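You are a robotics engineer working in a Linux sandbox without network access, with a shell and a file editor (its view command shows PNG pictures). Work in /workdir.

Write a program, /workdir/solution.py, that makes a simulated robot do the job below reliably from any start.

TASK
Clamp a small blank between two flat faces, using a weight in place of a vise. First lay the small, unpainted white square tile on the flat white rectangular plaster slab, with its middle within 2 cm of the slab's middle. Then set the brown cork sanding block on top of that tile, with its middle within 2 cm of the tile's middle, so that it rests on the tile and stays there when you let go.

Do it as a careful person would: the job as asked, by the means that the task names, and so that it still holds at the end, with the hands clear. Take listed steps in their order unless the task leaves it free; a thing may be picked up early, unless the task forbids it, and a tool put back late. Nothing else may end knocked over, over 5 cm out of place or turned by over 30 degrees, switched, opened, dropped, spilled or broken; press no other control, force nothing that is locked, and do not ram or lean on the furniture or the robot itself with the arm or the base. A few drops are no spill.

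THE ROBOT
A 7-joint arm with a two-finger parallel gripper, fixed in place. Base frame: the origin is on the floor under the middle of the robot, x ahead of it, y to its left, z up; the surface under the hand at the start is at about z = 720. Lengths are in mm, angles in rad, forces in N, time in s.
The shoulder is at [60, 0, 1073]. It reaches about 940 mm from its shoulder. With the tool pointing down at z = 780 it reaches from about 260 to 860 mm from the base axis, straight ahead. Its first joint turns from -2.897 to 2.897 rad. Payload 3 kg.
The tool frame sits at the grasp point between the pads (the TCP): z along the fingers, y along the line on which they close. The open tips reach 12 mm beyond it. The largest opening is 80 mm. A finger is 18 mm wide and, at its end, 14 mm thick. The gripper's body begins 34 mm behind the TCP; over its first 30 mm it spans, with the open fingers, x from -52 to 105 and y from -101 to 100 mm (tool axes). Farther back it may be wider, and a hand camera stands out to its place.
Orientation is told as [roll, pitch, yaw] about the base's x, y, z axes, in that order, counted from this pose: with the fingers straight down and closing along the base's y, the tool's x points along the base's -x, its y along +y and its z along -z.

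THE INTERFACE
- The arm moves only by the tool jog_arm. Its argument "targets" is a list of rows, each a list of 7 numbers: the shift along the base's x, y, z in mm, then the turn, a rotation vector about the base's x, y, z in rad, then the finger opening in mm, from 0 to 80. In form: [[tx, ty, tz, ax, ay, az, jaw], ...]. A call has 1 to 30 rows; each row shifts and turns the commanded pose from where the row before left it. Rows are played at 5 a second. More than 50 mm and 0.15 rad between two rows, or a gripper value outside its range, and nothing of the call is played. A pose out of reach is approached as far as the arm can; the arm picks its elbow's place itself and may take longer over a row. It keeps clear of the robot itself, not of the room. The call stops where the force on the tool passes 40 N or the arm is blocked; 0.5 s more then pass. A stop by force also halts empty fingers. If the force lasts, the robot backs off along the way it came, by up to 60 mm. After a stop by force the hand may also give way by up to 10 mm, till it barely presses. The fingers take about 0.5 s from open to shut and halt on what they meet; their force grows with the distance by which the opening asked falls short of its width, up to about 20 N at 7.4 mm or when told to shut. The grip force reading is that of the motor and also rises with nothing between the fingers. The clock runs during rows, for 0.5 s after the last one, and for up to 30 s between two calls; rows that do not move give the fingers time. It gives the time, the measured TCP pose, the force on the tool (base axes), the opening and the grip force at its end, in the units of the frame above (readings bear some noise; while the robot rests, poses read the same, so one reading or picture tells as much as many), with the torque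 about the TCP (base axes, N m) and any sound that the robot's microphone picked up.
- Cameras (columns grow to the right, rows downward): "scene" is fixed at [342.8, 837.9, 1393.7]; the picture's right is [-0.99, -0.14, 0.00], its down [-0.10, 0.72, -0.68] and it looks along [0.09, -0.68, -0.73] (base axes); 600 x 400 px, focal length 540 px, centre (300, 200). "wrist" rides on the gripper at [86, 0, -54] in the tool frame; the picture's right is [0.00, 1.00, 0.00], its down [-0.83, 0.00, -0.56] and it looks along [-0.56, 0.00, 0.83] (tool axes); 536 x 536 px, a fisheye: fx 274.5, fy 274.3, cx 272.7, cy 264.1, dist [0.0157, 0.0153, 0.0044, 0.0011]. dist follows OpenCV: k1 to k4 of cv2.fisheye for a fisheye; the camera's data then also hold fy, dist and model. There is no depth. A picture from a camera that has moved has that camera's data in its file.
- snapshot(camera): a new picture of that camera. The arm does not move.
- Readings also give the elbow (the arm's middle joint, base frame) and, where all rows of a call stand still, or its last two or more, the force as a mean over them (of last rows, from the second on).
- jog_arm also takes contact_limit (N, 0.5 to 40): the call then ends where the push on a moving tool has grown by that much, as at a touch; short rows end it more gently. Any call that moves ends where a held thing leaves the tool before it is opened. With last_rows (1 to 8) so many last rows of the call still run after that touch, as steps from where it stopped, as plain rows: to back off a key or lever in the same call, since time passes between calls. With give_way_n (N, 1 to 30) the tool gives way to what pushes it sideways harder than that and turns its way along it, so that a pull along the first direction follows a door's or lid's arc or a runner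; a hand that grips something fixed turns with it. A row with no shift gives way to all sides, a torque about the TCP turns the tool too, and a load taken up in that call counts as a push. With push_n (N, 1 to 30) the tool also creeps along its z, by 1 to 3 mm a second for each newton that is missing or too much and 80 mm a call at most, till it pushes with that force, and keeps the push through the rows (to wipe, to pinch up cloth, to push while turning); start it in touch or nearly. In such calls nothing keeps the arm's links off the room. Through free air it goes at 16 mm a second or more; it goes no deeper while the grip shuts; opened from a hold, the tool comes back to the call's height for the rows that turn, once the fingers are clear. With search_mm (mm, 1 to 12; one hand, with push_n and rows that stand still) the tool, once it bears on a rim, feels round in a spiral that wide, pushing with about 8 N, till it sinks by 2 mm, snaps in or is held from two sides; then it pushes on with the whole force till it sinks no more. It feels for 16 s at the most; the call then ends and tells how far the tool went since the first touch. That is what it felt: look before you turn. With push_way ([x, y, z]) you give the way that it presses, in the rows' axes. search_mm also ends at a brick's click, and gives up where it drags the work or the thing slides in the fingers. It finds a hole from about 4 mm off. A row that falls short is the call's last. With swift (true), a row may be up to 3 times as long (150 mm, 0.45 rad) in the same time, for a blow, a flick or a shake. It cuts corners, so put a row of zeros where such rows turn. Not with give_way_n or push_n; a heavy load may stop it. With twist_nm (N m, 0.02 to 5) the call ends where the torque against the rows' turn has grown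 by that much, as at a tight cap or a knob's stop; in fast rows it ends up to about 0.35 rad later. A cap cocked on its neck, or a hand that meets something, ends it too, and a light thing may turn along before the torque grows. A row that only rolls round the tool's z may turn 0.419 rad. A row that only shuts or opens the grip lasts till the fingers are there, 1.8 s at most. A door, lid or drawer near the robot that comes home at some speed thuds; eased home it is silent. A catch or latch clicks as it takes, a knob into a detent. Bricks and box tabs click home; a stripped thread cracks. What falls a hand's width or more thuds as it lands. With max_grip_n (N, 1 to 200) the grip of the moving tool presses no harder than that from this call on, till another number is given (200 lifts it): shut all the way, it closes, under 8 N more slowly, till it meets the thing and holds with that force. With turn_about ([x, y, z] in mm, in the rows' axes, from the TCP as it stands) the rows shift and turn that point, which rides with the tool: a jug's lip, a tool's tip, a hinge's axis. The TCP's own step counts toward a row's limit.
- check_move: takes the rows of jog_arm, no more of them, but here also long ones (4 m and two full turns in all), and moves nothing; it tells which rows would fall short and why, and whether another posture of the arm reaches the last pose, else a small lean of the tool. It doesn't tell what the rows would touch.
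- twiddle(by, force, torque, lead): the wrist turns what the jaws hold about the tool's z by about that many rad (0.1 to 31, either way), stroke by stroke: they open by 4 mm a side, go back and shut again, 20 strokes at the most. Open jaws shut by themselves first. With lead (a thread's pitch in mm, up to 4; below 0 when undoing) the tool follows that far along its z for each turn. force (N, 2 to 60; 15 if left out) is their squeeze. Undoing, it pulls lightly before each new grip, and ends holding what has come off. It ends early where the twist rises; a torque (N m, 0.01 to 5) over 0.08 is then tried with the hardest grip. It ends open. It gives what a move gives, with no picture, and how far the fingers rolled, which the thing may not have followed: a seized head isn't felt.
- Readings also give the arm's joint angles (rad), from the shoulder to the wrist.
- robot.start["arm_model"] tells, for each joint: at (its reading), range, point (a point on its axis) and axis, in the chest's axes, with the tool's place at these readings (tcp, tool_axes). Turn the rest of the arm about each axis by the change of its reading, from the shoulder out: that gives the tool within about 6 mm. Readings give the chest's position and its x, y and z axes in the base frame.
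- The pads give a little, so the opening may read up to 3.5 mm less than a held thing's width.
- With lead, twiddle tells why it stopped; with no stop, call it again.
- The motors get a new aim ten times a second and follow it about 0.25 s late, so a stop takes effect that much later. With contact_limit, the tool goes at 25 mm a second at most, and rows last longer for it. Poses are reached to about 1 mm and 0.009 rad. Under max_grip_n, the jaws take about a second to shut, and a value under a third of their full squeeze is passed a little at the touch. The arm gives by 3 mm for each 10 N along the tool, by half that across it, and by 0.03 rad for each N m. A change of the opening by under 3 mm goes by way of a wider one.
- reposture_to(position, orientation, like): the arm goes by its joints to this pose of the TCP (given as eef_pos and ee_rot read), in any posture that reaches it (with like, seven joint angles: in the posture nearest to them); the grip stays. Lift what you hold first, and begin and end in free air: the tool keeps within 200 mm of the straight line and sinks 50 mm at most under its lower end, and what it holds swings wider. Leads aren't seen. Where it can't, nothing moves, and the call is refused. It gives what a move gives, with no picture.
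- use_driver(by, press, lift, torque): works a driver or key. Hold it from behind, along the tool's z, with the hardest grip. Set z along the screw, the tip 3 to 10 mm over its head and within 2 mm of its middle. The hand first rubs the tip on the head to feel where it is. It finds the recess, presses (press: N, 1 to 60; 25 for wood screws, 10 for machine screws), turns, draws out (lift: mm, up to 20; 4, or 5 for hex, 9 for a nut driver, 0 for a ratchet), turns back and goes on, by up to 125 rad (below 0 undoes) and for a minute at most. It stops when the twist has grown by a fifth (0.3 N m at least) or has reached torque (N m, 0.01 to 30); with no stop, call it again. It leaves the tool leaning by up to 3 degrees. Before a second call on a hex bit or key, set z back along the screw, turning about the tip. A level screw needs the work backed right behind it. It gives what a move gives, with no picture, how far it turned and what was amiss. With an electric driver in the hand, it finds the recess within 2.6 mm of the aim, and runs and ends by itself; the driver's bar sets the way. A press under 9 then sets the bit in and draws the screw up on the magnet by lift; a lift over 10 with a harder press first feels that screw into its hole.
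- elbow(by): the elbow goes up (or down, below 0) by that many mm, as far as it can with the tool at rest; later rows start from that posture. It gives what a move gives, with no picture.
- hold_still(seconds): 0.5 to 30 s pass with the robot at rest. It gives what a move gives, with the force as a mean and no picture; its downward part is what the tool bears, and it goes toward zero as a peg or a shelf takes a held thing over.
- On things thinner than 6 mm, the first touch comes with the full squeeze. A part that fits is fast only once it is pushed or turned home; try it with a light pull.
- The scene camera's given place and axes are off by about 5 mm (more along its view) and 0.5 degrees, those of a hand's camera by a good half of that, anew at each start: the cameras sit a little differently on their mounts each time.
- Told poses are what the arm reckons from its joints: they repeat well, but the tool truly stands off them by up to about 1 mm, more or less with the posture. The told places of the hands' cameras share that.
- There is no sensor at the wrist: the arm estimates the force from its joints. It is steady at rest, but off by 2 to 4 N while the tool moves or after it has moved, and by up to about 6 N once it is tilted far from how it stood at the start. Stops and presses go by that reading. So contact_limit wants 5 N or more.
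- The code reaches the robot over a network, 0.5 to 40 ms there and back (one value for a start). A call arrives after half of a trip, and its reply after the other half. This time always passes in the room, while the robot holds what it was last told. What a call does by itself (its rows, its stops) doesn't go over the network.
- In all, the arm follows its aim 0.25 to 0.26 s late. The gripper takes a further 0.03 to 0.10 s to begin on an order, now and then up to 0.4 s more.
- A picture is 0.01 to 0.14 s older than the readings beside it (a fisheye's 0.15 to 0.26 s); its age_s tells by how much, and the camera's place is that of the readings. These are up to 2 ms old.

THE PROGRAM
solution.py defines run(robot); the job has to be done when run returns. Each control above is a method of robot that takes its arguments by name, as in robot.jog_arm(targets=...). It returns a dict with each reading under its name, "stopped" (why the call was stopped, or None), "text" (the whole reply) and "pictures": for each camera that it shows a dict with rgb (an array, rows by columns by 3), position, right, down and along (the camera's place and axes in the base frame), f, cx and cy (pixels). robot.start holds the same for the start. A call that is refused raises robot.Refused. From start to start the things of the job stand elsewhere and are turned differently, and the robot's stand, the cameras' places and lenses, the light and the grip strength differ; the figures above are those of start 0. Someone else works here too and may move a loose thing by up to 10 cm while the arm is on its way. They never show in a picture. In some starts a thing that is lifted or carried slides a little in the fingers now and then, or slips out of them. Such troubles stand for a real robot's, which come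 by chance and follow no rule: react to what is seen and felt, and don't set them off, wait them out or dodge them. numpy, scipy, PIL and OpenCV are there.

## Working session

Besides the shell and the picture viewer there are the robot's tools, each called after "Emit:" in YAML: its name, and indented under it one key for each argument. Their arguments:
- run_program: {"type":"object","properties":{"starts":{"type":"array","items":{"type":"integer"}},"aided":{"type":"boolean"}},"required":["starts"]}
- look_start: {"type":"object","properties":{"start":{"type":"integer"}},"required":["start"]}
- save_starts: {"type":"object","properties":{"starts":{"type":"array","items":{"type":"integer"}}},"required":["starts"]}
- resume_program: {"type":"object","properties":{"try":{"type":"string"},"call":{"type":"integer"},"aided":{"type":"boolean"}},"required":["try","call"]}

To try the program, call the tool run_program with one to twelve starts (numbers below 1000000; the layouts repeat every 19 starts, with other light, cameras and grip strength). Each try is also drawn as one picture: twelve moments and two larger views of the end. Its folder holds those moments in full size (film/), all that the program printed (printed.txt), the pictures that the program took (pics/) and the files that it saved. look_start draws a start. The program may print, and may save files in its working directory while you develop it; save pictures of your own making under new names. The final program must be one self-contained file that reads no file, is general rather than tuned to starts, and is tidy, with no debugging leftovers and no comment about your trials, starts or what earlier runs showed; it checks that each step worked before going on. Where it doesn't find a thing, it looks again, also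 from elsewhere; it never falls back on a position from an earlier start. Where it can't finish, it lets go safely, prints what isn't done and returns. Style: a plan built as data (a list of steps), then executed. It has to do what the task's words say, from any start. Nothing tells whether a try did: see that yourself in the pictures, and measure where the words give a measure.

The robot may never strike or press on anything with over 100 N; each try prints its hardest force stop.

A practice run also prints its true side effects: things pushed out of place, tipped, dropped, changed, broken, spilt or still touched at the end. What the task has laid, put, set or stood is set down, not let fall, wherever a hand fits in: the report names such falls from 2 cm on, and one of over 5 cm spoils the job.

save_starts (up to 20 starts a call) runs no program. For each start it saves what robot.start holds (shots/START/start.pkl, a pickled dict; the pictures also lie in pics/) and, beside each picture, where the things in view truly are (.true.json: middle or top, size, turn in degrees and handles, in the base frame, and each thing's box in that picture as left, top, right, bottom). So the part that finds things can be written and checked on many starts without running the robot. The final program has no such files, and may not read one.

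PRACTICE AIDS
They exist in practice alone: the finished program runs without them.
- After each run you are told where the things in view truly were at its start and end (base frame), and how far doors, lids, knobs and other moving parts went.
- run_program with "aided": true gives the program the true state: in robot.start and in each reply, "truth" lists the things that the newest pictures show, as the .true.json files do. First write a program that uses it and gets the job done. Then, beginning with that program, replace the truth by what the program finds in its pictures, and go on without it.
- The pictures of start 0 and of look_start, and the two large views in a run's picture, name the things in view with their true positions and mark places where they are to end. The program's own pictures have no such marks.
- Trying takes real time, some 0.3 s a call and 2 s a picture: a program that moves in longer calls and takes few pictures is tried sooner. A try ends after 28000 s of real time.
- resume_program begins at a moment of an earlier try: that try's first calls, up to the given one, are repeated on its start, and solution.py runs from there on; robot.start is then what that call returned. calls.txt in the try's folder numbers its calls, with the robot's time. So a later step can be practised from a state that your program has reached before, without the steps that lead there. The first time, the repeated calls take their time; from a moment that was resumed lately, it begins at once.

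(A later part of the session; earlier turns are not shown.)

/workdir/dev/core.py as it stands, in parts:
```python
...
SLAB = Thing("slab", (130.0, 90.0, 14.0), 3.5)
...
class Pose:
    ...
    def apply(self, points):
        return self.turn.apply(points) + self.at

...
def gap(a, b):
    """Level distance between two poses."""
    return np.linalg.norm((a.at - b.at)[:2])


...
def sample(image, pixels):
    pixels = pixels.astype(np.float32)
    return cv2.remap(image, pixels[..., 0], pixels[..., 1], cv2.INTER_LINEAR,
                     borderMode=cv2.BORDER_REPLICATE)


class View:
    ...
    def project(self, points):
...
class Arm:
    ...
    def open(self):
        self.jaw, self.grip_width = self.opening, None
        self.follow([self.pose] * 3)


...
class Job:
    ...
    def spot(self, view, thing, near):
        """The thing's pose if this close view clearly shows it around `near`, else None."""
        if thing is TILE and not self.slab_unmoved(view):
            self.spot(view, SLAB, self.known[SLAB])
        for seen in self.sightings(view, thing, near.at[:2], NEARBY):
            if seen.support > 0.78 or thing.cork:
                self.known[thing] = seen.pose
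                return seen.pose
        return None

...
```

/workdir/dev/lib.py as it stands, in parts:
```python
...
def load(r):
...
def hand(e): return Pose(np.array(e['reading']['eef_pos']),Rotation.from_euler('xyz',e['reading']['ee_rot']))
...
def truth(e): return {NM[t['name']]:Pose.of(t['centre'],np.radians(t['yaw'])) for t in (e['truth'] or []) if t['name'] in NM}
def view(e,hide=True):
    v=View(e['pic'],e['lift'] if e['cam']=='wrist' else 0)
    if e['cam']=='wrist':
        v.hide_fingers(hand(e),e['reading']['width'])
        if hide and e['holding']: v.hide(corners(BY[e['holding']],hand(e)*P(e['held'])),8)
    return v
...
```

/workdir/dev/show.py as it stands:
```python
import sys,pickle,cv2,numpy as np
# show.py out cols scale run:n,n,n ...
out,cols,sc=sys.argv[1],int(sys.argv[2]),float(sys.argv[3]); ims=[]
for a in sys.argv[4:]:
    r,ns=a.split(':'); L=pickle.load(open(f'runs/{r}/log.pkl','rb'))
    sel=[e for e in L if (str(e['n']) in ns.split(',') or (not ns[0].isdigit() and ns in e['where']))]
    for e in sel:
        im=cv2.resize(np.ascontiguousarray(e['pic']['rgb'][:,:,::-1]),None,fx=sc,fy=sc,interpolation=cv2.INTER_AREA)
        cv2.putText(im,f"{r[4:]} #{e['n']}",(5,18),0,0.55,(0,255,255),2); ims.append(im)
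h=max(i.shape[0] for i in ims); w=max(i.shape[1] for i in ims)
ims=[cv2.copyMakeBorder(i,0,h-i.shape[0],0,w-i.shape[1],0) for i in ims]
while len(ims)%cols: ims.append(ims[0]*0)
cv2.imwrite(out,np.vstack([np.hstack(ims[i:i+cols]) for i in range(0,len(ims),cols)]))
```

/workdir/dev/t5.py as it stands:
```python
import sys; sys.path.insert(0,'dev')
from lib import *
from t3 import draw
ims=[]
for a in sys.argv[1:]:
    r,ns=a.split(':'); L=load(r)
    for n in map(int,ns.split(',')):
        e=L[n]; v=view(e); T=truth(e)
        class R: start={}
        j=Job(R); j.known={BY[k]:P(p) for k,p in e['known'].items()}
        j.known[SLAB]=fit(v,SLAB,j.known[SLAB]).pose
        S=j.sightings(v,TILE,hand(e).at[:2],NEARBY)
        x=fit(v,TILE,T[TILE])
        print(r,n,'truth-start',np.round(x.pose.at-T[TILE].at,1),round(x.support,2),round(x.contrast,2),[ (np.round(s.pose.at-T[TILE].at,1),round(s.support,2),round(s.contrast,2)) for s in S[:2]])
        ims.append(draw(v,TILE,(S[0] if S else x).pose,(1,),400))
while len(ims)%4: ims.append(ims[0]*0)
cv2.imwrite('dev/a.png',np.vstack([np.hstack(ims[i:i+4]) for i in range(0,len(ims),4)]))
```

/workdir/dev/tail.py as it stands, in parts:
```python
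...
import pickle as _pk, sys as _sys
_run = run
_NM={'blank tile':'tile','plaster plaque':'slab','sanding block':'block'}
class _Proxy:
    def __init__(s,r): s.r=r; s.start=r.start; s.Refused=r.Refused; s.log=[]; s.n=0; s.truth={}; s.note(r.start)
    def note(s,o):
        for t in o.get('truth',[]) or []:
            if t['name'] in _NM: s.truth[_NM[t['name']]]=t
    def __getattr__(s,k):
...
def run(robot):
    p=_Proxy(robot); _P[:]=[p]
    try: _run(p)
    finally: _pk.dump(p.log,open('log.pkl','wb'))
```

```bash
cd /workdir && python - <<'EOF'
s=open('dev/core.py').read()
s=s.replace('''        """The thing's pose if this close view clearly shows it around `near`, else None."""
''','''        """The thing's pose if this close view clearly shows it around `near`, else None.

        A partly hidden outline counts only where the thing is expected.
        """
''')
s=s.replace("            if seen.support > 0.78 or thing.cork:\n","            if seen.support > 0.85 and (seen.visible > 0.8 or gap(seen.pose, near) < 25):\n")
open('dev/core.py','w').write(s)
t=open('dev/tail.py').read()
t=t.replace("    finally: _pk.dump(p.log,open('log.pkl','wb'))","    finally:\n        _pk.dump(p.log,open('log.pkl','wb'))\n        open('trace.txt','w').write('\\n'.join(_LINES)+'\\n')")
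t=t.replace("_run = run\n","_run = run\n_LINES=[]; _print=print\ndef print(*a):\n    l=' '.join(map(str,a)); _LINES.append(l)\n    if not l.startswith(' '): _print(l)\nnp.set_printoptions(suppress=True)\n")
open('dev/tail.py','w').write(t)
EOF
cat dev/core.py dev/tail.py > solution.py; python dev/show.py dev/a.png 3 1 003_start1:17 004_start3:54 004_start6:29
```

```text
(no output)
```

View /workdir/dev/a.png

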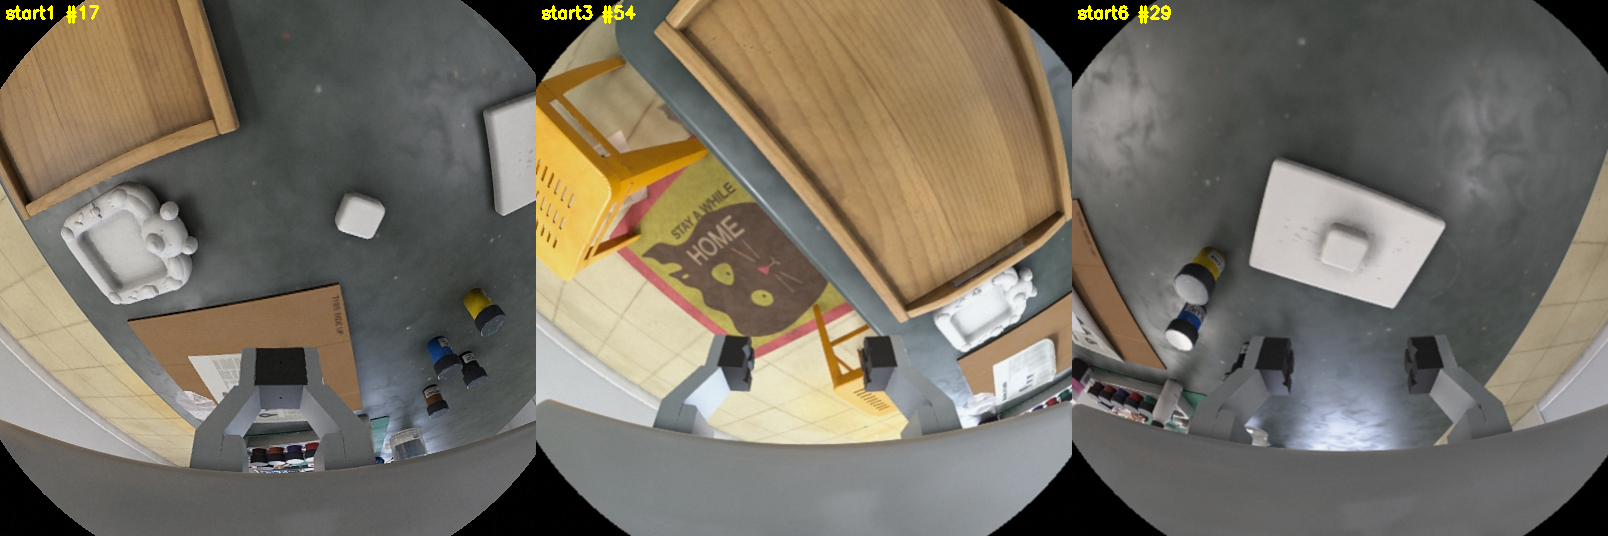

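Emit:
run_program:
  starts: [3,4,5,7,9,10,11,12,13,14,16,17]
  aided: true

```text
start 3: the program ran to its end; ended at 79 s after 46 calls; force stops 0; side effects: none; picture: runs/005_start3/film.png
truly, at the start (base frame, mm): blank tile middle [511.0, 71.0, 727.0], turned 170.0 degrees; plaster plaque middle [723.0, 311.0, 727.0], turned 60.0 degrees; sanding block middle [443.0, 289.0, 735.0], turned 125.0 degrees
truly, at the end (base frame, mm): plaster plaque middle [723.0, 311.0, 727.0], turned 60.0 degrees; sanding block middle [721.0, 307.0, 763.0], turned 135.0 degrees; paint pot cap middle [764.0, 438.0, 757.0], turned 45.0 degrees; paint pot middle [764.0, 438.0, 740.0], turned 45.0 degrees; paint pot cap middle [834.0, 459.0, 757.0], turned 75.0 degrees; paint pot middle [834.0, 459.0, 740.0], turned 75.0 degrees; blank dish middle [878.0, 125.0, 734.0], turned 51.0 degrees; paint pot cap middle [835.0, 537.0, 757.0], turned 105.0 degrees; paint pot middle [835.0, 537.0, 740.0], turned 105.0 degrees; flattened carton middle [988.0, 312.0, 722.0], turned 45.0 degrees; newspaper middle [1025.0, 323.0, 726.0], its own corners [[991.0, 215.0, 724.0], [1136.0, 338.0, 722.0], [1056.0, 433.0, 729.0], [938.0, 287.0, 756.0]], 94% lying open; paint pot cap middle [912.0, 558.0, 757.0], turned 135.0 degrees; paint pot middle [912.0, 558.0, 740.0], turned 135.0 degrees; tissue middle [1038.0, 315.0, 725.0], its own corners [[1017.0, 275.0, 725.0], [1081.0, 331.0, 724.0], [1060.0, 355.0, 725.0], [996.0, 299.0, 725.0]], 100% lying open; casting tray middle [721.0, -14.0, 732.0], turned 45.0 degrees; glue bottle cap middle [1025.0, 514.0, 802.0], turned -165.0 degrees
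The tile rests on the slab, 6 mm from its middle.
The block rests on the tile, 1 mm from its middle.
Done: the tile is clamped between the slab and the block.

start 4: the program ran to its end; ended at 88 s after 57 calls; force stops 0; side effects: none; picture: runs/005_start4/film.png
truly, at the start (base frame, mm): blank tile middle [439.0, 224.0, 727.0], turned 33.0 degrees; plaster plaque middle [555.0, 351.0, 727.0], turned -118.0 degrees; sanding block middle [514.0, 518.0, 735.0], turned 125.0 degrees; casting tray middle [651.0, 56.0, 732.0], turned 45.0 degrees
truly, at the end (base frame, mm): plaster plaque middle [555.0, 351.0, 727.0], turned -118.0 degrees; sanding block middle [554.0, 350.0, 763.0], turned 62.0 degrees; paint pot cap middle [693.0, 509.0, 757.0], turned 45.0 degrees; paint pot middle [693.0, 509.0, 740.0], turned 45.0 degrees; paint pot cap middle [764.0, 530.0, 757.0], turned 75.0 degrees; paint pot middle [764.0, 530.0, 740.0], turned 75.0 degrees; blank dish middle [807.0, 196.0, 734.0], turned 51.0 degrees; casting tray middle [651.0, 56.0, 732.0], turned 45.0 degrees; paint pot cap middle [764.0, 608.0, 757.0], turned 105.0 degrees; paint pot middle [764.0, 608.0, 740.0], turned 105.0 degrees; flattened carton middle [917.0, 382.0, 722.0], turned 45.0 degrees; paint pot cap middle [842.0, 629.0, 757.0], turned 135.0 degrees; paint pot middle [842.0, 629.0, 740.0], turned 135.0 degrees; newspaper middle [954.0, 394.0, 726.0], its own corners [[921.0, 286.0, 724.0], [1066.0, 408.0, 722.0], [985.0, 503.0, 729.0], [868.0, 358.0, 756.0]], 94% lying open; tissue middle [967.0, 386.0, 725.0], its own corners [[946.0, 346.0, 725.0], [1010.0, 402.0, 724.0], [989.0, 426.0, 725.0], [925.0, 370.0, 725.0]], 100% lying open
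The tile rests on the slab, 0 mm from its middle.
Could not pick up the block: the fingers closed to 0 mm, not on the block's sides.
The block rests on the tile, 0 mm from its middle.
Done: the tile is clamped between the slab and the block.

start 5: the program ran to its end; ended at 95 s after 52 calls; force stops 0; side effects: none; picture: runs/005_start5/film.png
truly, at the start (base frame, mm): blank tile middle [608.0, 206.0, 727.0], turned 117.0 degrees; plaster plaque middle [388.0, 295.0, 727.0], turned -163.0 degrees; sanding block middle [415.0, 78.0, 735.0], turned 125.0 degrees; casting tray middle [651.0, 56.0, 732.0], turned 45.0 degrees; blank dish middle [807.0, 196.0, 734.0], turned 51.0 degrees
truly, at the end (base frame, mm): plaster plaque middle [388.0, 296.0, 727.0], turned -163.0 degrees; sanding block middle [390.0, 298.0, 763.0], turned -163.0 degrees; casting tray middle [651.0, 56.0, 732.0], turned 45.0 degrees; blank dish middle [807.0, 196.0, 734.0], turned 51.0 degrees
The tile rests on the slab, 3 mm from its middle.
The block rests on the tile, 0 mm from its middle.
Done: the tile is clamped between the slab and the block.

start 7: the program ran to its end; ended at 90 s after 47 calls; force stops 0; side effects: none; picture: runs/005_start7/film.png
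truly, at the start (base frame, mm): blank tile middle [555.0, 428.0, 727.0], turned 137.0 degrees; plaster plaque middle [588.0, 605.0, 727.0], turned -129.0 degrees; sanding block middle [401.0, 491.0, 735.0], turned 125.0 degrees
truly, at the end (base frame, mm): plaster plaque middle [588.0, 605.0, 727.0], turned -129.0 degrees; sanding block middle [592.0, 606.0, 763.0], turned -129.0 degrees; paint pot cap middle [693.0, 509.0, 757.0], turned 45.0 degrees; paint pot middle [693.0, 509.0, 740.0], turned 45.0 degrees; paint pot cap middle [764.0, 608.0, 757.0], turned 105.0 degrees; paint pot cap middle [764.0, 530.0, 757.0], turned 75.0 degrees; paint pot middle [764.0, 608.0, 740.0], turned 105.0 degrees; paint pot middle [764.0, 530.0, 740.0], turned 75.0 degrees; paint pot cap middle [841.0, 629.0, 757.0], turned 135.0 degrees; paint pot middle [841.0, 629.0, 740.0], turned 135.0 degrees; flattened carton middle [917.0, 383.0, 722.0], turned 45.0 degrees; newspaper middle [954.0, 394.0, 726.0], its own corners [[921.0, 286.0, 724.0], [1066.0, 409.0, 722.0], [985.0, 504.0, 729.0], [868.0, 358.0, 756.0]], 94% lying open
The tile rests on the slab, 4 mm from its middle.
The block rests on the tile, 2 mm from its middle.
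Done: the tile is clamped between the slab and the block.

start 9: the program ran to its end; ended at 93 s after 57 calls; force stops 0; side effects: none; picture: runs/005_start9/film.png
truly, at the start (base frame, mm): blank tile middle [559.0, 400.0, 727.0], turned -77.0 degrees; plaster plaque middle [685.0, 323.0, 727.0], turned 50.0 degrees; sanding block middle [445.0, 93.0, 735.0], turned 125.0 degrees; casting tray middle [686.0, 21.0, 732.0], turned 45.0 degrees
truly, at the end (base frame, mm): plaster plaque middle [685.0, 323.0, 727.0], turned 50.0 degrees; sanding block middle [684.0, 323.0, 763.0], turned -130.0 degrees; paint pot cap middle [728.0, 474.0, 757.0], turned 45.0 degrees; paint pot middle [728.0, 474.0, 740.0], turned 45.0 degrees; paint pot cap middle [799.0, 495.0, 757.0], turned 75.0 degrees; paint pot middle [799.0, 495.0, 740.0], turned 75.0 degrees; blank dish middle [843.0, 160.0, 734.0], turned 51.0 degrees; paint pot cap middle [799.0, 573.0, 757.0], turned 105.0 degrees; flattened carton middle [952.0, 347.0, 722.0], turned 45.0 degrees; paint pot middle [799.0, 573.0, 740.0], turned 105.0 degrees; casting tray middle [686.0, 21.0, 732.0], turned 45.0 degrees; newspaper middle [989.0, 359.0, 726.0], its own corners [[956.0, 251.0, 724.0], [1101.0, 373.0, 722.0], [1021.0, 468.0, 729.0], [903.0, 323.0, 756.0]], 94% lying open; tissue middle [1003.0, 351.0, 725.0], its own corners [[981.0, 311.0, 725.0], [1045.0, 367.0, 724.0], [1024.0, 391.0, 725.0], [960.0, 335.0, 725.0]], 100% lying open; paint pot cap middle [877.0, 594.0, 757.0], turned 135.0 degrees; paint pot middle [877.0, 594.0, 740.0], turned 135.0 degrees; glue bottle middle [990.0, 549.0, 761.0], turned -165.0 degrees
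The tile rests on the slab, 3 mm from its middle.
Could not pick up the block: it slipped out of the fingers.
The block rests on the tile, 0 mm from its middle.
Done: the tile is clamped between the slab and the block.

start 10: the program ran to its end; ended at 99 s after 58 calls; force stops 0; side effects: none; picture: runs/005_start10/film.png
truly, at the start (base frame, mm): blank tile middle [574.0, 441.0, 727.0], turned -127.0 degrees; plaster plaque middle [578.0, 184.0, 727.0], turned -93.0 degrees; sanding block middle [390.0, 454.0, 735.0], turned 125.0 degrees
truly, at the end (base frame, mm): plaster plaque middle [578.0, 184.0, 727.0], turned -93.0 degrees; sanding block middle [579.0, 182.0, 763.0], turned 88.0 degrees; casting tray middle [721.0, 57.0, 732.0], turned 45.0 degrees; blank dish middle [878.0, 196.0, 734.0], turned 51.0 degrees; paint pot cap middle [764.0, 509.0, 757.0], turned 45.0 degrees; paint pot middle [764.0, 509.0, 740.0], turned 45.0 degrees; paint pot cap middle [834.0, 530.0, 757.0], turned 75.0 degrees; paint pot middle [834.0, 530.0, 740.0], turned 75.0 degrees
Could not pick up the tile: the fingers closed to 0 mm, not on the tile's sides.
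The tile rests on the slab, 0 mm from its middle.
The block rests on the tile, 1 mm from its middle.
Done: the tile is clamped between the slab and the block.

start 11: the program ran to its end; ended at 93 s after 57 calls; force stops 0; side effects: none; picture: runs/005_start11/film.png
truly, at the start (base frame, mm): blank tile middle [564.0, 266.0, 727.0], turned 142.0 degrees; plaster plaque middle [588.0, 449.0, 727.0], turned 159.0 degrees; sanding block middle [450.0, 180.0, 735.0], turned 125.0 degrees; casting tray middle [651.0, 56.0, 732.0], turned 45.0 degrees; blank dish middle [807.0, 196.0, 734.0], turned 51.0 degrees
truly, at the end (base frame, mm): plaster plaque middle [588.0, 449.0, 727.0], turned 159.0 degrees; sanding block middle [588.0, 456.0, 763.0], turned 159.0 degrees; paint pot cap middle [693.0, 509.0, 757.0], turned 45.0 degrees; paint pot middle [693.0, 509.0, 740.0], turned 45.0 degrees; paint pot cap middle [764.0, 530.0, 757.0], turned 75.0 degrees; paint pot middle [764.0, 530.0, 740.0], turned 75.0 degrees; paint pot cap middle [764.0, 608.0, 757.0], turned 105.0 degrees; paint pot middle [764.0, 608.0, 740.0], turned 105.0 degrees; paint pot cap middle [842.0, 629.0, 757.0], turned 135.0 degrees; paint pot middle [842.0, 629.0, 740.0], turned 135.0 degrees; flattened carton middle [917.0, 382.0, 722.0], turned 45.0 degrees; blank dish middle [807.0, 196.0, 734.0], turned 51.0 degrees; glue bottle cap middle [955.0, 585.0, 802.0], turned -165.0 degrees; newspaper middle [954.0, 394.0, 726.0], its own corners [[921.0, 286.0, 724.0], [1066.0, 408.0, 722.0], [985.0, 503.0, 729.0], [868.0, 358.0, 756.0]], 94% lying open; glue bottle middle [955.0, 585.0, 761.0], turned -165.0 degrees; tissue middle [967.0, 386.0, 725.0],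 its own corners [[946.0, 346.0, 725.0], [1010.0, 402.0, 724.0], [989.0, 426.0, 725.0], [925.0, 370.0, 725.0]], 100% lying open
Could not pick up the tile: the fingers closed to 0 mm, not on the tile's sides.
The tile rests on the slab, 7 mm from its middle.
The block rests on the tile, 1 mm from its middle.
Done: the tile is clamped between the slab and the block.

start 12: the program ran to its end; ended at 310 s after 137 calls; force stops 0; side effects: none; picture: runs/005_start12/film.png
truly, at the start (base frame, mm): blank tile middle [579.0, 391.0, 727.0], turned 155.0 degrees; plaster plaque middle [697.0, 316.0, 727.0], turned 133.0 degrees; sanding block middle [459.0, 43.0, 735.0], turned 125.0 degrees; casting tray middle [686.0, 21.0, 732.0], turned 45.0 degrees
truly, at the end (base frame, mm): blank tile middle [696.0, 315.0, 741.0], turned 133.0 degrees; plaster plaque middle [697.0, 316.0, 727.0], turned 133.0 degrees; sanding block middle [595.0, 132.0, 746.0], turned 106.0 degrees; casting tray middle [686.0, 21.0, 732.0], turned 45.0 degrees; blank dish middle [843.0, 160.0, 734.0], turned 51.0 degrees; paint pot cap middle [728.0, 474.0, 757.0], turned 45.0 degrees; paint pot middle [728.0, 474.0, 740.0], turned 45.0 degrees; paint pot cap middle [799.0, 495.0, 757.0], turned 75.0 degrees; paint pot middle [799.0, 495.0, 740.0], turned 75.0 degrees; flattened carton middle [953.0, 347.0, 722.0], turned 45.0 degrees
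The tile rests on the slab, 3 mm from its middle.
Could not set the block on the tile: it slipped out of the fingers.
Could not pick up the block: the block is no longer in view.
Could not pick up the block: the block is nowhere to be seen.
Could not pick up the block: the block is nowhere to be seen.
Not done: pick up the block; set the block on the tile; check the block.

start 13: the program ran to its end; ended at 268 s after 111 calls; force stops 0; side effects: none; picture: runs/005_start13/film.png
truly, at the start (base frame, mm): blank tile middle [598.0, 215.0, 727.0], turned -113.0 degrees; plaster plaque middle [569.0, 505.0, 727.0], turned -56.0 degrees; sanding block middle [725.0, 327.0, 735.0], turned 125.0 degrees; casting tray middle [686.0, 21.0, 732.0], turned 45.0 degrees
truly, at the end (base frame, mm): blank tile middle [564.0, 511.0, 741.0], turned -57.0 degrees; plaster plaque middle [569.0, 505.0, 727.0], turned -56.0 degrees; sanding block middle [725.0, 327.0, 735.0], turned 125.0 degrees; paint pot cap middle [728.0, 474.0, 757.0], turned 45.0 degrees; paint pot middle [728.0, 474.0, 740.0], turned 45.0 degrees; paint pot cap middle [799.0, 495.0, 757.0], turned 75.0 degrees; paint pot cap middle [799.0, 573.0, 757.0], turned 105.0 degrees; paint pot middle [799.0, 495.0, 740.0], turned 75.0 degrees; paint pot middle [799.0, 573.0, 740.0], turned 105.0 degrees; paint pot cap middle [877.0, 594.0, 757.0], turned 135.0 degrees; paint pot middle [877.0, 594.0, 740.0], turned 135.0 degrees; flattened carton middle [952.0, 347.0, 722.0], turned 45.0 degrees
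Could not check the tile: the tile is nowhere to be seen.
Could not pick up the tile: the tile is nowhere to be seen.
Could not pick up the tile: the tile is nowhere to be seen.
Not done: pick up the tile; lay the tile on the slab; check the tile; pick up the block; set the block on the tile; check the block.

start 14: the program ran to its end; ended at 124 s after 79 calls; force stops 0; side effects: none; picture: runs/005_start14/film.png
truly, at the start (base frame, mm): blank tile middle [560.0, 362.0, 727.0], turned -28.0 degrees; plaster plaque middle [442.0, 401.0, 727.0], turned 30.0 degrees; sanding block middle [354.0, 281.0, 735.0], turned 125.0 degrees; casting tray middle [721.0, 56.0, 732.0], turned 45.0 degrees
truly, at the end (base frame, mm): plaster plaque middle [442.0, 401.0, 727.0], turned 30.0 degrees; sanding block middle [441.0, 402.0, 763.0], turned 31.0 degrees; paint pot cap middle [764.0, 509.0, 757.0], turned 45.0 degrees; paint pot middle [764.0, 509.0, 740.0], turned 45.0 degrees; paint pot cap middle [834.0, 530.0, 757.0], turned 75.0 degrees
The tile rests on the slab, 2 mm from its middle.
Could not pick up the block: the fingers met something on the way down to the block.
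Could not pick up the block: it slipped out of the fingers.
Could not pick up the block: it slipped out of the fingers.
The block rests on the tile, 0 mm from its middle.
Done: the tile is clamped between the slab and the block.

start 16: the program ran to its end; ended at 80 s after 46 calls; force stops 0; side effects: none; picture: runs/005_start16/film.png
truly, at the start (base frame, mm): blank tile middle [721.0, 412.0, 727.0], turned -20.0 degrees; plaster plaque middle [591.0, 484.0, 727.0], turned 130.0 degrees; sanding block middle [473.0, 292.0, 735.0], turned 125.0 degrees
truly, at the end (base frame, mm): plaster plaque middle [591.0, 484.0, 727.0], turned 130.0 degrees; sanding block middle [591.0, 485.0, 763.0], turned 129.0 degrees; paint pot cap middle [764.0, 438.0, 757.0], turned 45.0 degrees; paint pot middle [764.0, 438.0, 740.0], turned 45.0 degrees; paint pot cap middle [834.0, 459.0, 757.0], turned 75.0 degrees; paint pot cap middle [835.0, 537.0, 757.0], turned 105.0 degrees; paint pot middle [834.0, 459.0, 740.0], turned 75.0 degrees; paint pot middle [835.0, 537.0, 740.0], turned 105.0 degrees
The tile rests on the slab, 2 mm from its middle.
The block rests on the tile, 1 mm from its middle.
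Done: the tile is clamped between the slab and the block.

start 17: the program ran to its end; ended at 89 s after 47 calls; force stops 0; side effects: none; picture: runs/005_start17/film.png
truly, at the start (base frame, mm): blank tile middle [832.0, 225.0, 727.0], turned 93.0 degrees; plaster plaque middle [661.0, 308.0, 727.0], turned -144.0 degrees; sanding block middle [555.0, 503.0, 735.0], turned 125.0 degrees
truly, at the end (base frame, mm): plaster plaque middle [661.0, 308.0, 727.0], turned -144.0 degrees; sanding block middle [661.0, 308.0, 763.0], turned 36.0 degrees; paint pot cap middle [799.0, 474.0, 757.0], turned 45.0 degrees; paint pot middle [799.0, 474.0, 740.0], turned 45.0 degrees; paint pot cap middle [870.0, 495.0, 757.0], turned 75.0 degrees; paint pot middle [870.0, 495.0, 740.0], turned 75.0 degrees; blank dish middle [913.0, 160.0, 734.0], turned 51.0 degrees; casting tray middle [757.0, 21.0, 732.0], turned 45.0 degrees; paint pot cap middle [870.0, 573.0, 757.0], turned 105.0 degrees; paint pot middle [870.0, 573.0, 740.0], turned 105.0 degrees; flattened carton middle [1023.0, 347.0, 722.0], turned 45.0 degrees; paint pot cap middle [948.0, 594.0, 757.0], turned 135.0 degrees; paint pot middle [948.0, 594.0, 740.0], turned 135.0 degrees; newspaper middle [1060.0, 358.0, 726.0], its own corners [[1027.0, 250.0, 724.0], [1172.0, 373.0, 722.0], [1091.0, 468.0, 729.0], [974.0, 322.0, 756.0]], 94% lying open; tissue middle [1073.0, 350.0, 725.0], its own corners [[1052.0, 311.0, 725.0], [1116.0, 366.0, 724.0], [1095.0, 390.0, 725.0], [1031.0, 335.0, 725.0]], 100% lying open
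The tile rests on the slab, 1 mm from its middle.
The block rests on the tile, 0 mm from its middle.
Done: the tile is clamped between the slab and the block.
```

```bash
cd /workdir; grep -n "slipped" runs/005_start12/trace.txt | head -2; grep -v "fit measure_held" runs/005_start12/trace.txt | sed -n '48,90p' | cut -c1-230; echo; grep -v "follow" runs/005_start13/trace.txt | sed -n '14,36p' | cut -c1-200
```

```text
57:Could not set the block on the tile: it slipped out of the fingers.
  #31 t56.2 pick/move/follow rows4 [458.3, 42.9, 789.9] [0.0, 0.004, -0.962] w79.8 F[1.4, -1.2, -0.6] q4,6,7 [2.627, 0.353, 0.403]  
  #32 t60.1 pick/lower/follow rows17 [458.4, 42.7, 740.8] [0.005, -0.003, -0.953] w79.8 F[-1.4, -0.9, 0.0] q4,6,7 [2.539, 0.288, 0.19]  
  #33 t61.4 pick/close/follow rows3 [458.4, 42.7, 740.7] [0.005, -0.003, -0.953] w61.6 F[-0.6, -1.4, 0.2] q4,6,7 [2.539, 0.288, 0.19]  
  #34 snap wrist pick/look/snapshot
  #35 t63.0 pick/rise/move/follow rows5 [458.4, 42.3, 807.6] [0.005, -0.003, -0.953] w61.6 F[0.7, -0.8, -2.0] q4,6,7 [2.656, 0.36, 0.471]  
  #36 t66.3 place/aim/carry/move/follow rows19 [674.8, 195.9, 813.3] [-0.004, 0.005, -0.853] w0.0 F[0.5, -0.2, 0.1] q4,6,7 [1.787, 0.81, 0.735] STOP stopped in row 14: the held thing left the tool; the commanded pose is now the me
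Could not set the block on the tile: it slipped out of the fingers.
  #37 t68.0 free_hand/let_go/open/follow rows3 [675.0, 195.4, 813.4] [-0.002, 0.005, -0.855] w80.2 F[0.7, -1.5, -0.8] q4,6,7 [1.787, 0.81, 0.735]  
  #38 t69.1 free_hand/let_go/rise/move/follow rows3 [674.7, 195.0, 850.0] [-0.003, 0.005, -0.855] w80.2 F[1.5, -0.5, 0.1] q4,6,7 [1.803, 0.855, 0.763]  
  #39 t70.0 pick/approach/find/hover/move/follow rows2 [674.4, 194.1, 850.1] [0.002, -0.002, -0.855] w80.2 F[0.2, 0.7, -0.9] q4,6,7 [1.813, 0.843, 0.761]  
  #40 snap wrist pick/approach/find/look/snapshot
    see block: [596.8 133.2 747.1] y107 t9.5 s0.71 v0.97 c0.41 err [1.8 1.2 1.1] 1.3 truetilt 10 | [596.7 133.  746.7] y107 t8.7 s0.68 v0.98 c0.40
  #41 t72.5 pick/approach/find/leads/hover/move/follow rows7 [674.9, 194.9, 980.4] [0.002, 0.004, -0.855] w80.2 F[1.0, -0.9, -1.0] q4,6,7 [1.77, 1.056, 0.857]  
  #42 snap wrist pick/approach/find/leads/look/snapshot
    see block: [598.2 136.4 759.9] y106 t6.7 s0.69 v1.00 c0.48 err [ 3.2  4.4 13.9] -0.0 truetilt 10 | [597.2 134.9 754.5] y106 t7.0 s0.69 v1.00 c0.47
  #43 t79.5 pick/approach/find/hover/move/follow rows15 [598.5, 136.1, 849.4] [0.0, -0.002, 0.283] w80.2 F[-1.0, -0.9, -0.2] q4,6,7 [2.183, 0.623, -0.365]  
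  #44 snap wrist pick/approach/find/look/snapshot
    see block: [595.  129.4 745.8] y107 t7.3 s0.81 v1.00 c0.46 err [ 0.  -2.6 -0.2] 1.4 truetilt 10
  #45 t83.8 pick/approach/find/hover/move/follow rows16 [597.2, 134.3, 850.0] [-0.005, 0.006, 1.478] w80.2 F[-1.3, -0.8, -0.9] q4,6,7 [2.203, 0.581, -1.433]  
  #46 snap wrist pick/approach/find/look/snapshot
    see block: [597.6 129.6 745.7] y107 t10.8 s0.78 v1.00 c0.49 err [ 2.6 -2.4 -0.3] 1.2 truetilt 10 | [597.5 129.7 745.8] y107 t11.0 s0.77 v1.00 c0.49
  #47 snap scene pick/approach/find/leads/snapshot
    see block: [582.6 137.4 735.1] y100 t0.0 s0.69 v1.00 c0.52 err [-12.4   5.4 -10.9] -6.0 truetilt 10
  #48 t90.4 pick/approach/find/hover/move/follow rows16 [582.3, 138.0, 849.9] [0.002, -0.007, 0.293] w80.2 F[0.7, -1.2, 0.1] q4,6,7 [2.244, 0.586, -0.353]  
  #49 snap wrist pick/approach/find/look/snapshot
    see block: [594.4 129.8 745.6] y107 t7.4 s0.83 v1.00 c0.46 err [-0.6 -2.2 -0.4] 1.4 truetilt 10 | [594.3 129.7 745.9] y107 t7.9 s0.83 v1.00 c0.45
  #50 t93.7 pick/approach/find/leads/hover/move/follow rows10 [551.1, 268.1, 980.1] [0.0, -0.002, 0.537] w80.2 F[-0.9, 0.2, 1.2] q4,6,7 [2.136, 0.867, -0.136]  
  #51 snap wrist pick/approach/find/leads/look/snapshot
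    see block: [594.7 131.8 746.6] y108 t5.0 s0.93 v1.00 c0.46 err [-0.3 -0.2  0.6] 1.9 truetilt 10 | [595.5 131.6 744.2] y107 t4.9 s0.92 v1.00 c0.47 | [878.5 401.8 753.6] y54 t8.8 s0.74 v1.00 c0.50
  #52 t101.2 pick/approach/find/hover/move/follow rows13 [595.2, 131.2, 849.8] [-0.002, 0.007, 1.48] w80.2 F[-1.1, -0.8, 0.3] q4,6,7 [2.208, 0.588, -1.466]  
  #53 snap wrist pick/approach/find/look/snapshot
    see block: [597.9 128.6 745.8] y107 t10.9 s0.77 v1.00 c0.50 err [ 2.9 -3.4 -0.2] 1.0 truetilt 10 | [597.9 128.6 745.8] y107 t10.7 s0.77 v1.00 c0.49
  #54 t105.5 pick/approach/find/hover/move/follow rows16 [595.4, 131.6, 850.1] [0.004, 0.0, 0.281] w80.2 F[-0.6, 1.1, -0.2] q4,6,7 [2.194, 0.637, -0.407]  
  #55 snap wrist pick/approach/find/look/snapshot
    see block: [594.6 129.  746.5] y107 t7.6 s0.81 v1.00 c0.45 err [-0.4 -3.   0.5] 1.2 truetilt 10
  #56 snap scene pick/approach/find/leads/snapshot
    see block: [582.5 137.2 735. ] y100 t0.0 s0.75 v1.00 c0.53 err [-12.5   5.2 -11. ] -6.5 truetilt 10
  #57 t111.8 pick/approach/find/hover/move/follow rows16 [582.5, 137.5, 849.8] [-0.003, -0.004, 1.499] w80.2 F[-2.6, 0.1, 1.0] q4,6,7 [2.251, 0.565, -1.477]  
  #58 snap wrist pick/approach/find/look/snapshot
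    see block: [597.2 129.4 746.3] y107 t11.2 s0.77 v1.00 c0.48 err [ 2.2 -2.6  0.3] 1.1 truetilt 10 | [597.2 129.4 746.3] y107 t11.1 s0.77 v1.00 c0.48
  #59 t116.3 pick/approach/find/leads/hover/move/follow rows17 [595.1, -166.1, 980.1] [-0.002, 0.001, 0.941] w80.2 F[-1.1, -0.6, -1.3] q4,6,7 [2.131, 0.876, -1.384]  
  #60 snap wrist pick/approach/find/leads/look/snapshot
    see block: 

  #13 snap wrist place/aim/look/snapshot
    see slab: [567.8 502.1 728.5] y124 t0.0 s1.00 v1.00 c0.59 err [-1.2 -2.9  1.5] 0.2 truetilt 0
  #18 snap wrist place/seated/look/snapshot
    fit slab_unmoved slab: moved [ 0.1  0.7 -1.1] inhand [  0.8   1.2 -21.1] [89.8  0.2  0.4] s1.00 v0.70 c0.23 err [-1.1 -2.3  0.4] -0.0 truetilt 0
  #23 snap wrist check/find/look/snapshot
    see slab: [569.4 502.5 727.2] y124 t0.2 s1.00 v1.00 c0.53 err [ 0.4 -2.5  0.2] 0.0 truetilt 0
  #25 snap wrist check/find/look/snapshot
    fit slab_unmoved slab: moved [-1.8 -0.4  0.6] inhand [  -0.8    1.  -122.6] [89.6  0.4 -0.1] s1.00 v1.00 c0.55 err [-1.5 -2.9  0.8] -0.2 truetilt 0
    see tile: 
  #27 snap wrist check/find/leads/look/snapshot
    see tile: 
  #28 snap scene check/find/leads/snapshot
    see tile: [569.4 515.8 741. ] y32 t0.0 s0.80 v1.00 c0.05 err [ 5.4  4.8 -0. ] -1.4 truetilt 0
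  #30 snap wrist check/find/look/snapshot
    fit slab_unmoved slab: moved [-0.3 -1.8 -0.3] inhand [ -14.1    4.8 -122.4] [20.1  0.2 -0. ] s1.00 v1.00 c0.57 err [ 0.1 -4.3 -0. ] -0.3 truetilt 0
    see tile: [564.9 506.2 741.2] y31 t0.0 s0.66 v1.00 c0.07 err [ 0.9 -4.8  0.2] -2.1 truetilt 0
  #32 snap wrist check/find/leads/look/snapshot
    see tile: 
  #33 snap scene check/find/leads/snapshot
    see tile: [ 61.6 764.2 727. ] y46 t0.0 s0.97 v1.00 c0.42 err [-502.4  253.2  -14. ] 13.0 truetilt 0 | [342.3 564.  727. ] y58 t0.0 s0.79 v1.00 c0.35 | [569.4 515.8 741. ] y32 t0.0 s0.80 v1.00 c0.0
  #36 snap wrist check/find/look/snapshot
    fit slab_unmoved slab: moved [0. 0. 0.] inhand [-159.9 -546.4 -123.1] [44.6 -0.3 -0.3] s0.00 v0.00 c0.00 err [ 0.4 -2.5  0.2] 0.0 truetilt 0
    see slab: 
```

View /workdir/runs/005_start12/film.png

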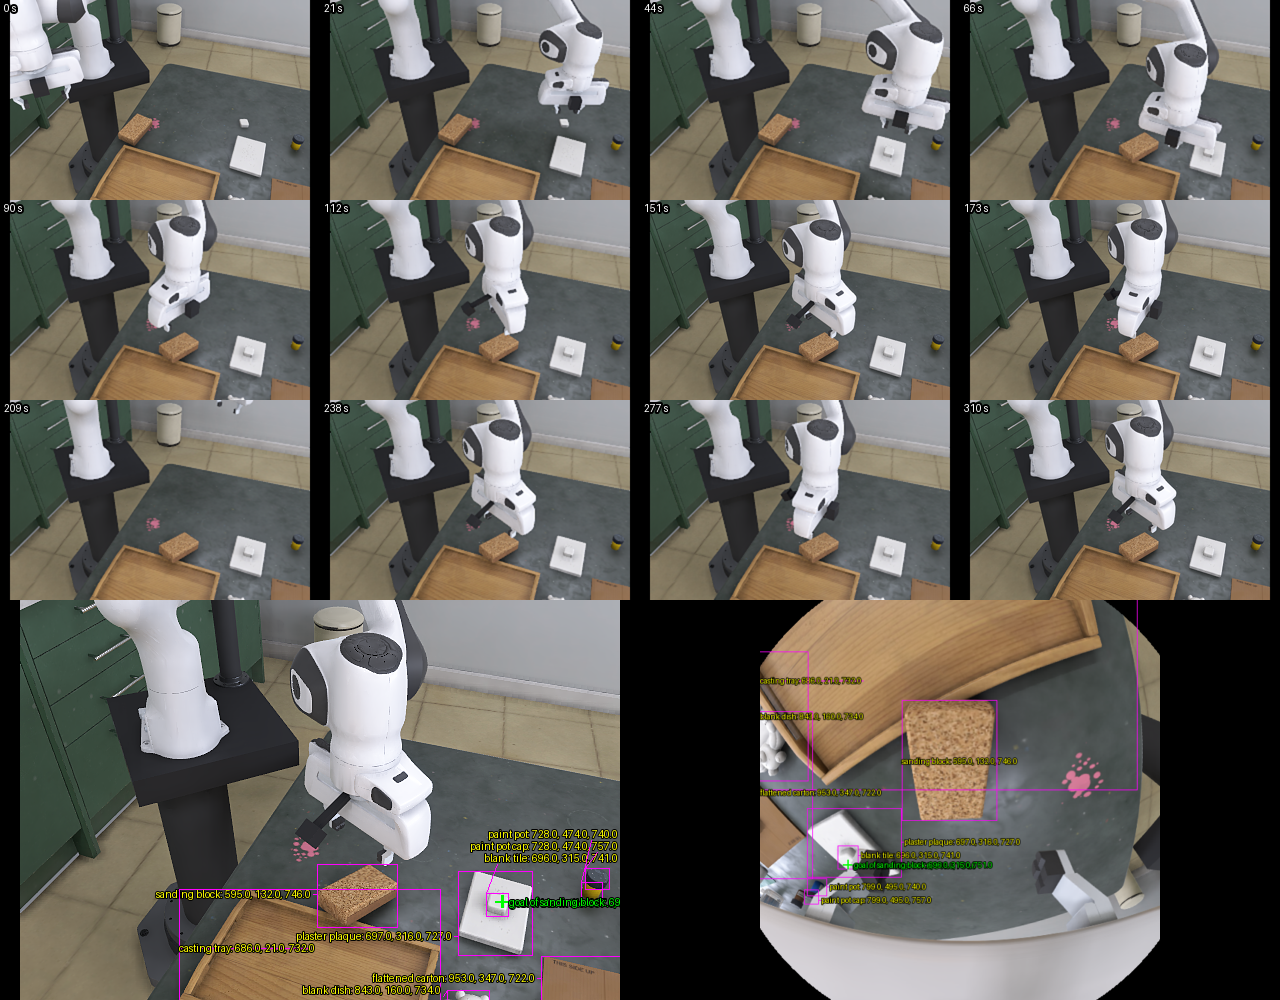

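```bash
cd /workdir && python dev/t7.py '005_*' | grep wrist | awk '{ if ($0 ~ /MISSED/ || $0 !~ /s(0\.9[3-9]|1\.00) v/) print }' | head -40; python dev/t5.py 005_start13:23,25,30,27 >/dev/null; python dev/show.py dev/b.png 3 1 005_start13:25,30 005_start12:44; python - <<'EOF'
import cv2,numpy as np
a=cv2.imread('/workdir/dev/a.png'); b=cv2.imread('/workdir/dev/b.png')
cv2.imwrite('/workdir/dev/a.png',np.vstack([a,b[:,:1600]]))
EOF
```

```text
005_start11 #47 wrist z814 rank [1] s0.90 v1.00 c0.15   false s0.58 c0.04
005_start13 #23 wrist z850 rank [0] s0.57 v1.00 c0.06   false s0.53 c0.10
005_start13 #25 wrist z850 rank [0] s0.58 v1.00 c0.09   false s0.52 c0.09
005_start13 #27 wrist z980 rank [0] s0.54 v1.00 c0.02   false s0.51 c0.07
005_start13 #30 wrist z849 rank [0] s0.66 v1.00 c0.07   false s0.55 c0.15
005_start13 #44 wrist z850 rank [0] s0.59 v1.00 c0.04   false s0.51 c0.09
005_start13 #46 wrist z850 rank [0] s0.58 v1.00 c0.03   false s0.36 c0.00
005_start13 #49 wrist z850 rank [0] s0.59 v1.00 c0.08   false s0.53 c0.10
005_start13 #54 wrist z851 rank [0] s0.74 v1.00 c0.08   false s0.57 c0.16
005_start13 #57 wrist z850 rank [0] s0.49 v1.00 c0.01   false s0.51 c0.18
005_start13 #59 wrist z980 rank [0] s0.61 v1.00 c0.05   false s0.47 c0.03
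005_start13 #62 wrist z849 rank [0] s0.59 v1.00 c0.09   false s0.51 c0.11
005_start13 #69 wrist z850 rank [0] s0.60 v1.00 c0.09   false s0.52 c0.11
005_start13 #77 wrist z850 rank [0] s0.57 v1.00 c0.05   false s0.52 c0.11
005_start13 #82 wrist z850 rank [0] s0.47 v1.00 c0.00   false s0.51 c0.13
005_start13 #85 wrist z850 rank [0] s0.45 v1.00 c0.00   false s0.51 c0.15
005_start13 #87 wrist z980 rank [0] s0.51 v1.00 c0.02   false s0.42 c0.00
005_start13 #90 wrist z850 rank [0] s0.62 v1.00 c0.10   false s0.51 c0.11
005_start13 #97 wrist z851 rank [0] s0.58 v1.00 c0.08   false s0.53 c0.09
005_start13 #105 wrist z850 rank [0] s0.76 v1.00 c0.15   false s0.52 c0.08
005_start13 #110 wrist z849 rank [0] s0.54 v1.00 c0.03   false s0.51 c0.12
005_start3 #23 wrist z851 rank [0] s0.92 v1.00 c0.10   false s0.51 c0.06
```

View /workdir/dev/a.png

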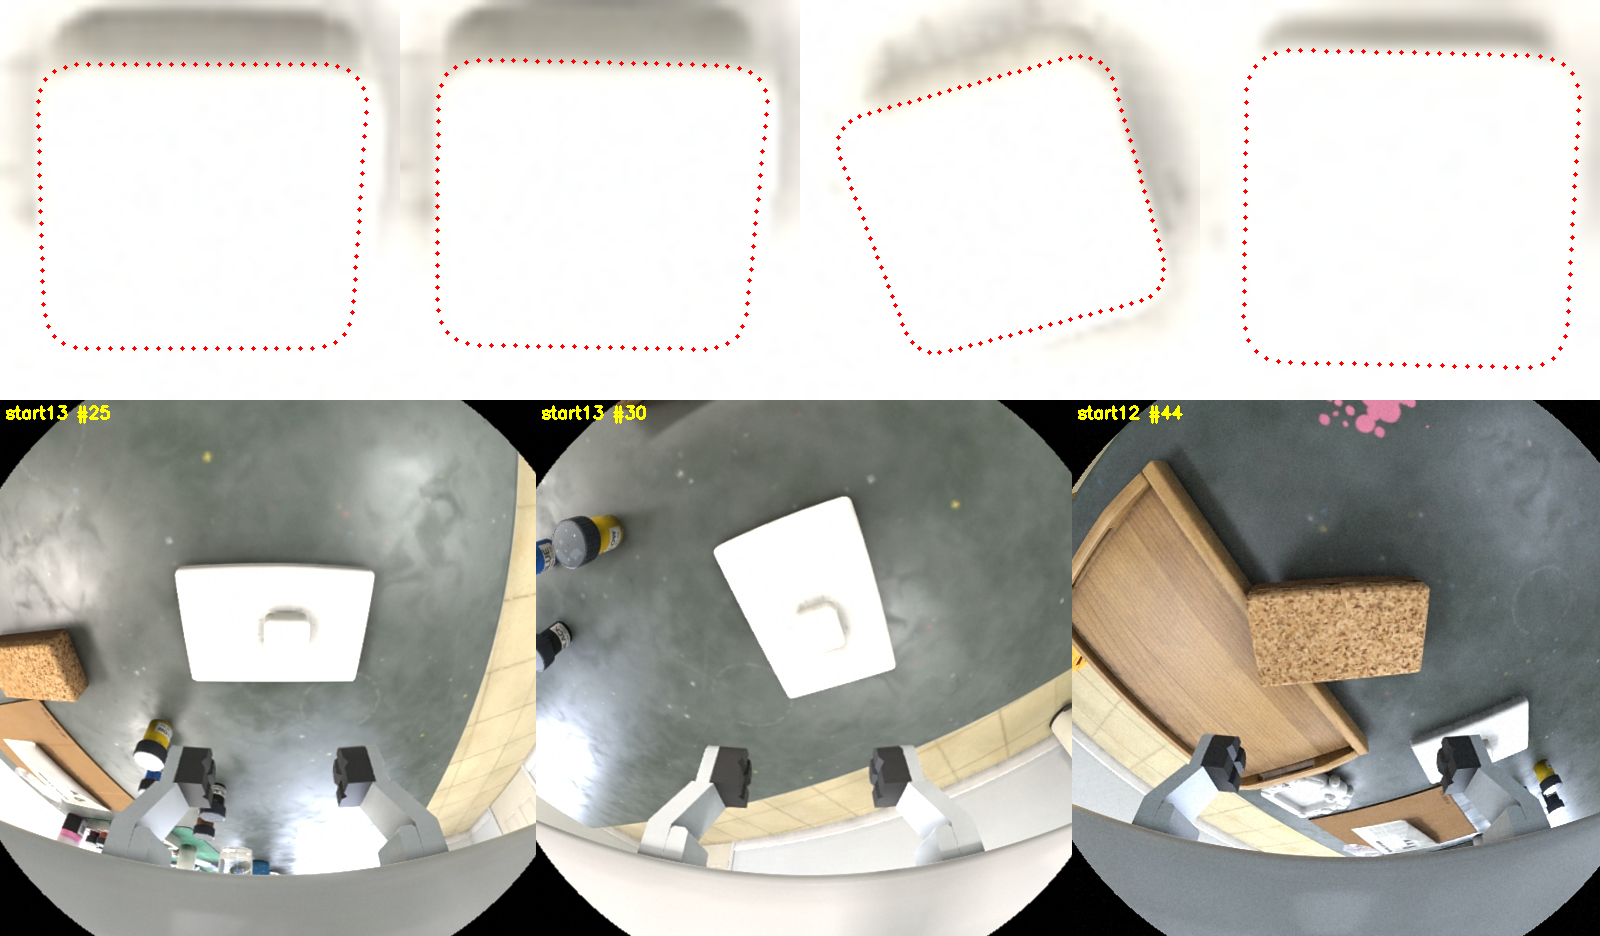

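```bash
cd /workdir && cat > dev/t10.py <<'EOF'
import sys; sys.path.insert(0,'dev')
from lib import *
for r in sorted(glob.glob('runs/005_*')):
    r=r.split('/')[1]; o=[]
    for n,e in list(load(r).items())[:14]:
        T=truth(e)
        if e['cam']!='wrist' or SLAB not in T or gap(hand(e),T[SLAB])>90: continue
        v=view(e); g=np.array([[x,y,7.] for x in (-50,-35,35,50) for y in (-30,0,30)])
        p=v.project(T[SLAB].apply(g))[None]; ok=sample(v.clear,p)[0]>.99
        o.append(f"z{hand(e).at[2]:.0f}:{np.median(sample(v.rgb,p)[0][ok].min(1)):.0f}/{v.rgb[:400,100:436].mean():.0f}")
    print(r,' '.join(o))
EOF
python dev/t10.py 2>/dev/null
python - <<'EOF'
import sys; sys.path.insert(0,'/workdir/dev')
import os; os.chdir('/workdir')
from lib import *
ims=[]
for r,n in (('005_start12',44),('005_start12',42),('005_start12',47),('005_start13',25)):
    v=view(load(r)[n]); g=np.log(v.rgb.mean(2)+10)
    d=cv2.GaussianBlur(g,(0,0),0.7)
    xx=cv2.Sobel(d,-1,2,0); yy=cv2.Sobel(d,-1,0,2); xy=cv2.Sobel(d,-1,1,1)
    m=(xx+yy)/2; q=np.hypot((xx-yy)/2,xy)
    blob=np.minimum(abs(m+q),abs(m-q))/4
    b=cv2.GaussianBlur(blob,(0,0),1.5)
    pad=lambda a:cv2.copyMakeBorder(a[:400,30:430],0,0,0,0,0)
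    ims.append(np.vstack([pad(v.picture['rgb'][:,:,::-1]),pad(cv2.cvtColor(np.clip(b*255/0.02,0,255).astype(np.uint8),cv2.COLOR_GRAY2BGR)),pad(cv2.cvtColor(np.clip(v.brownness*200,0,255).astype(np.uint8),cv2.COLOR_GRAY2BGR))]))
cv2.imwrite('dev/a.png',np.hstack(ims))
EOF
```

```text
005_start10 z850:223/111 z808:227/141 z748:188/110 z850:236/120 z850:226/115
005_start11 z850:207/109 z808:214/150 z749:154/108 z850:226/121 z850:236/127
005_start12 z850:224/111 z808:224/149 z754:185/117 z850:242/126 z850:250/129
005_start13 z850:255/153 z807:255/178 z748:254/157 z850:255/157 z850:255/155 z980:255/151 z849:255/145
005_start14 z849:225/121 z808:226/144 z757:244/143 z850:231/115 z850:221/110
005_start16 z850:220/115 z808:214/146 z748:180/102 z850:232/121 z850:220/114 z813:202/125 z768:167/100 z849:100/93
005_start17 z849:251/134 z808:227/137 z749:222/136 z849:220/113 z850:254/131 z814:253/150 z768:nan/114 z850:114/123
005_start3 z849:233/124 z807:234/156 z749:202/109 z851:240/130 z850:244/132 z814:221/132 z768:209/96 z849:168/110
005_start4 z850:226/114 z806:231/151 z754:186/116 z851:229/115 z849:225/113
005_start5 z850:249/138 z808:254/162 z749:231/130 z850:254/128 z850:245/123
005_start7 z850:220/110 z808:224/132 z750:232/135 z851:224/112 z849:229/116 z814:225/124 z770:nan/108 z849:84/94
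005_start9 z850:217/108 z808:207/132 z748:189/92 z850:223/113 z850:220/110
```

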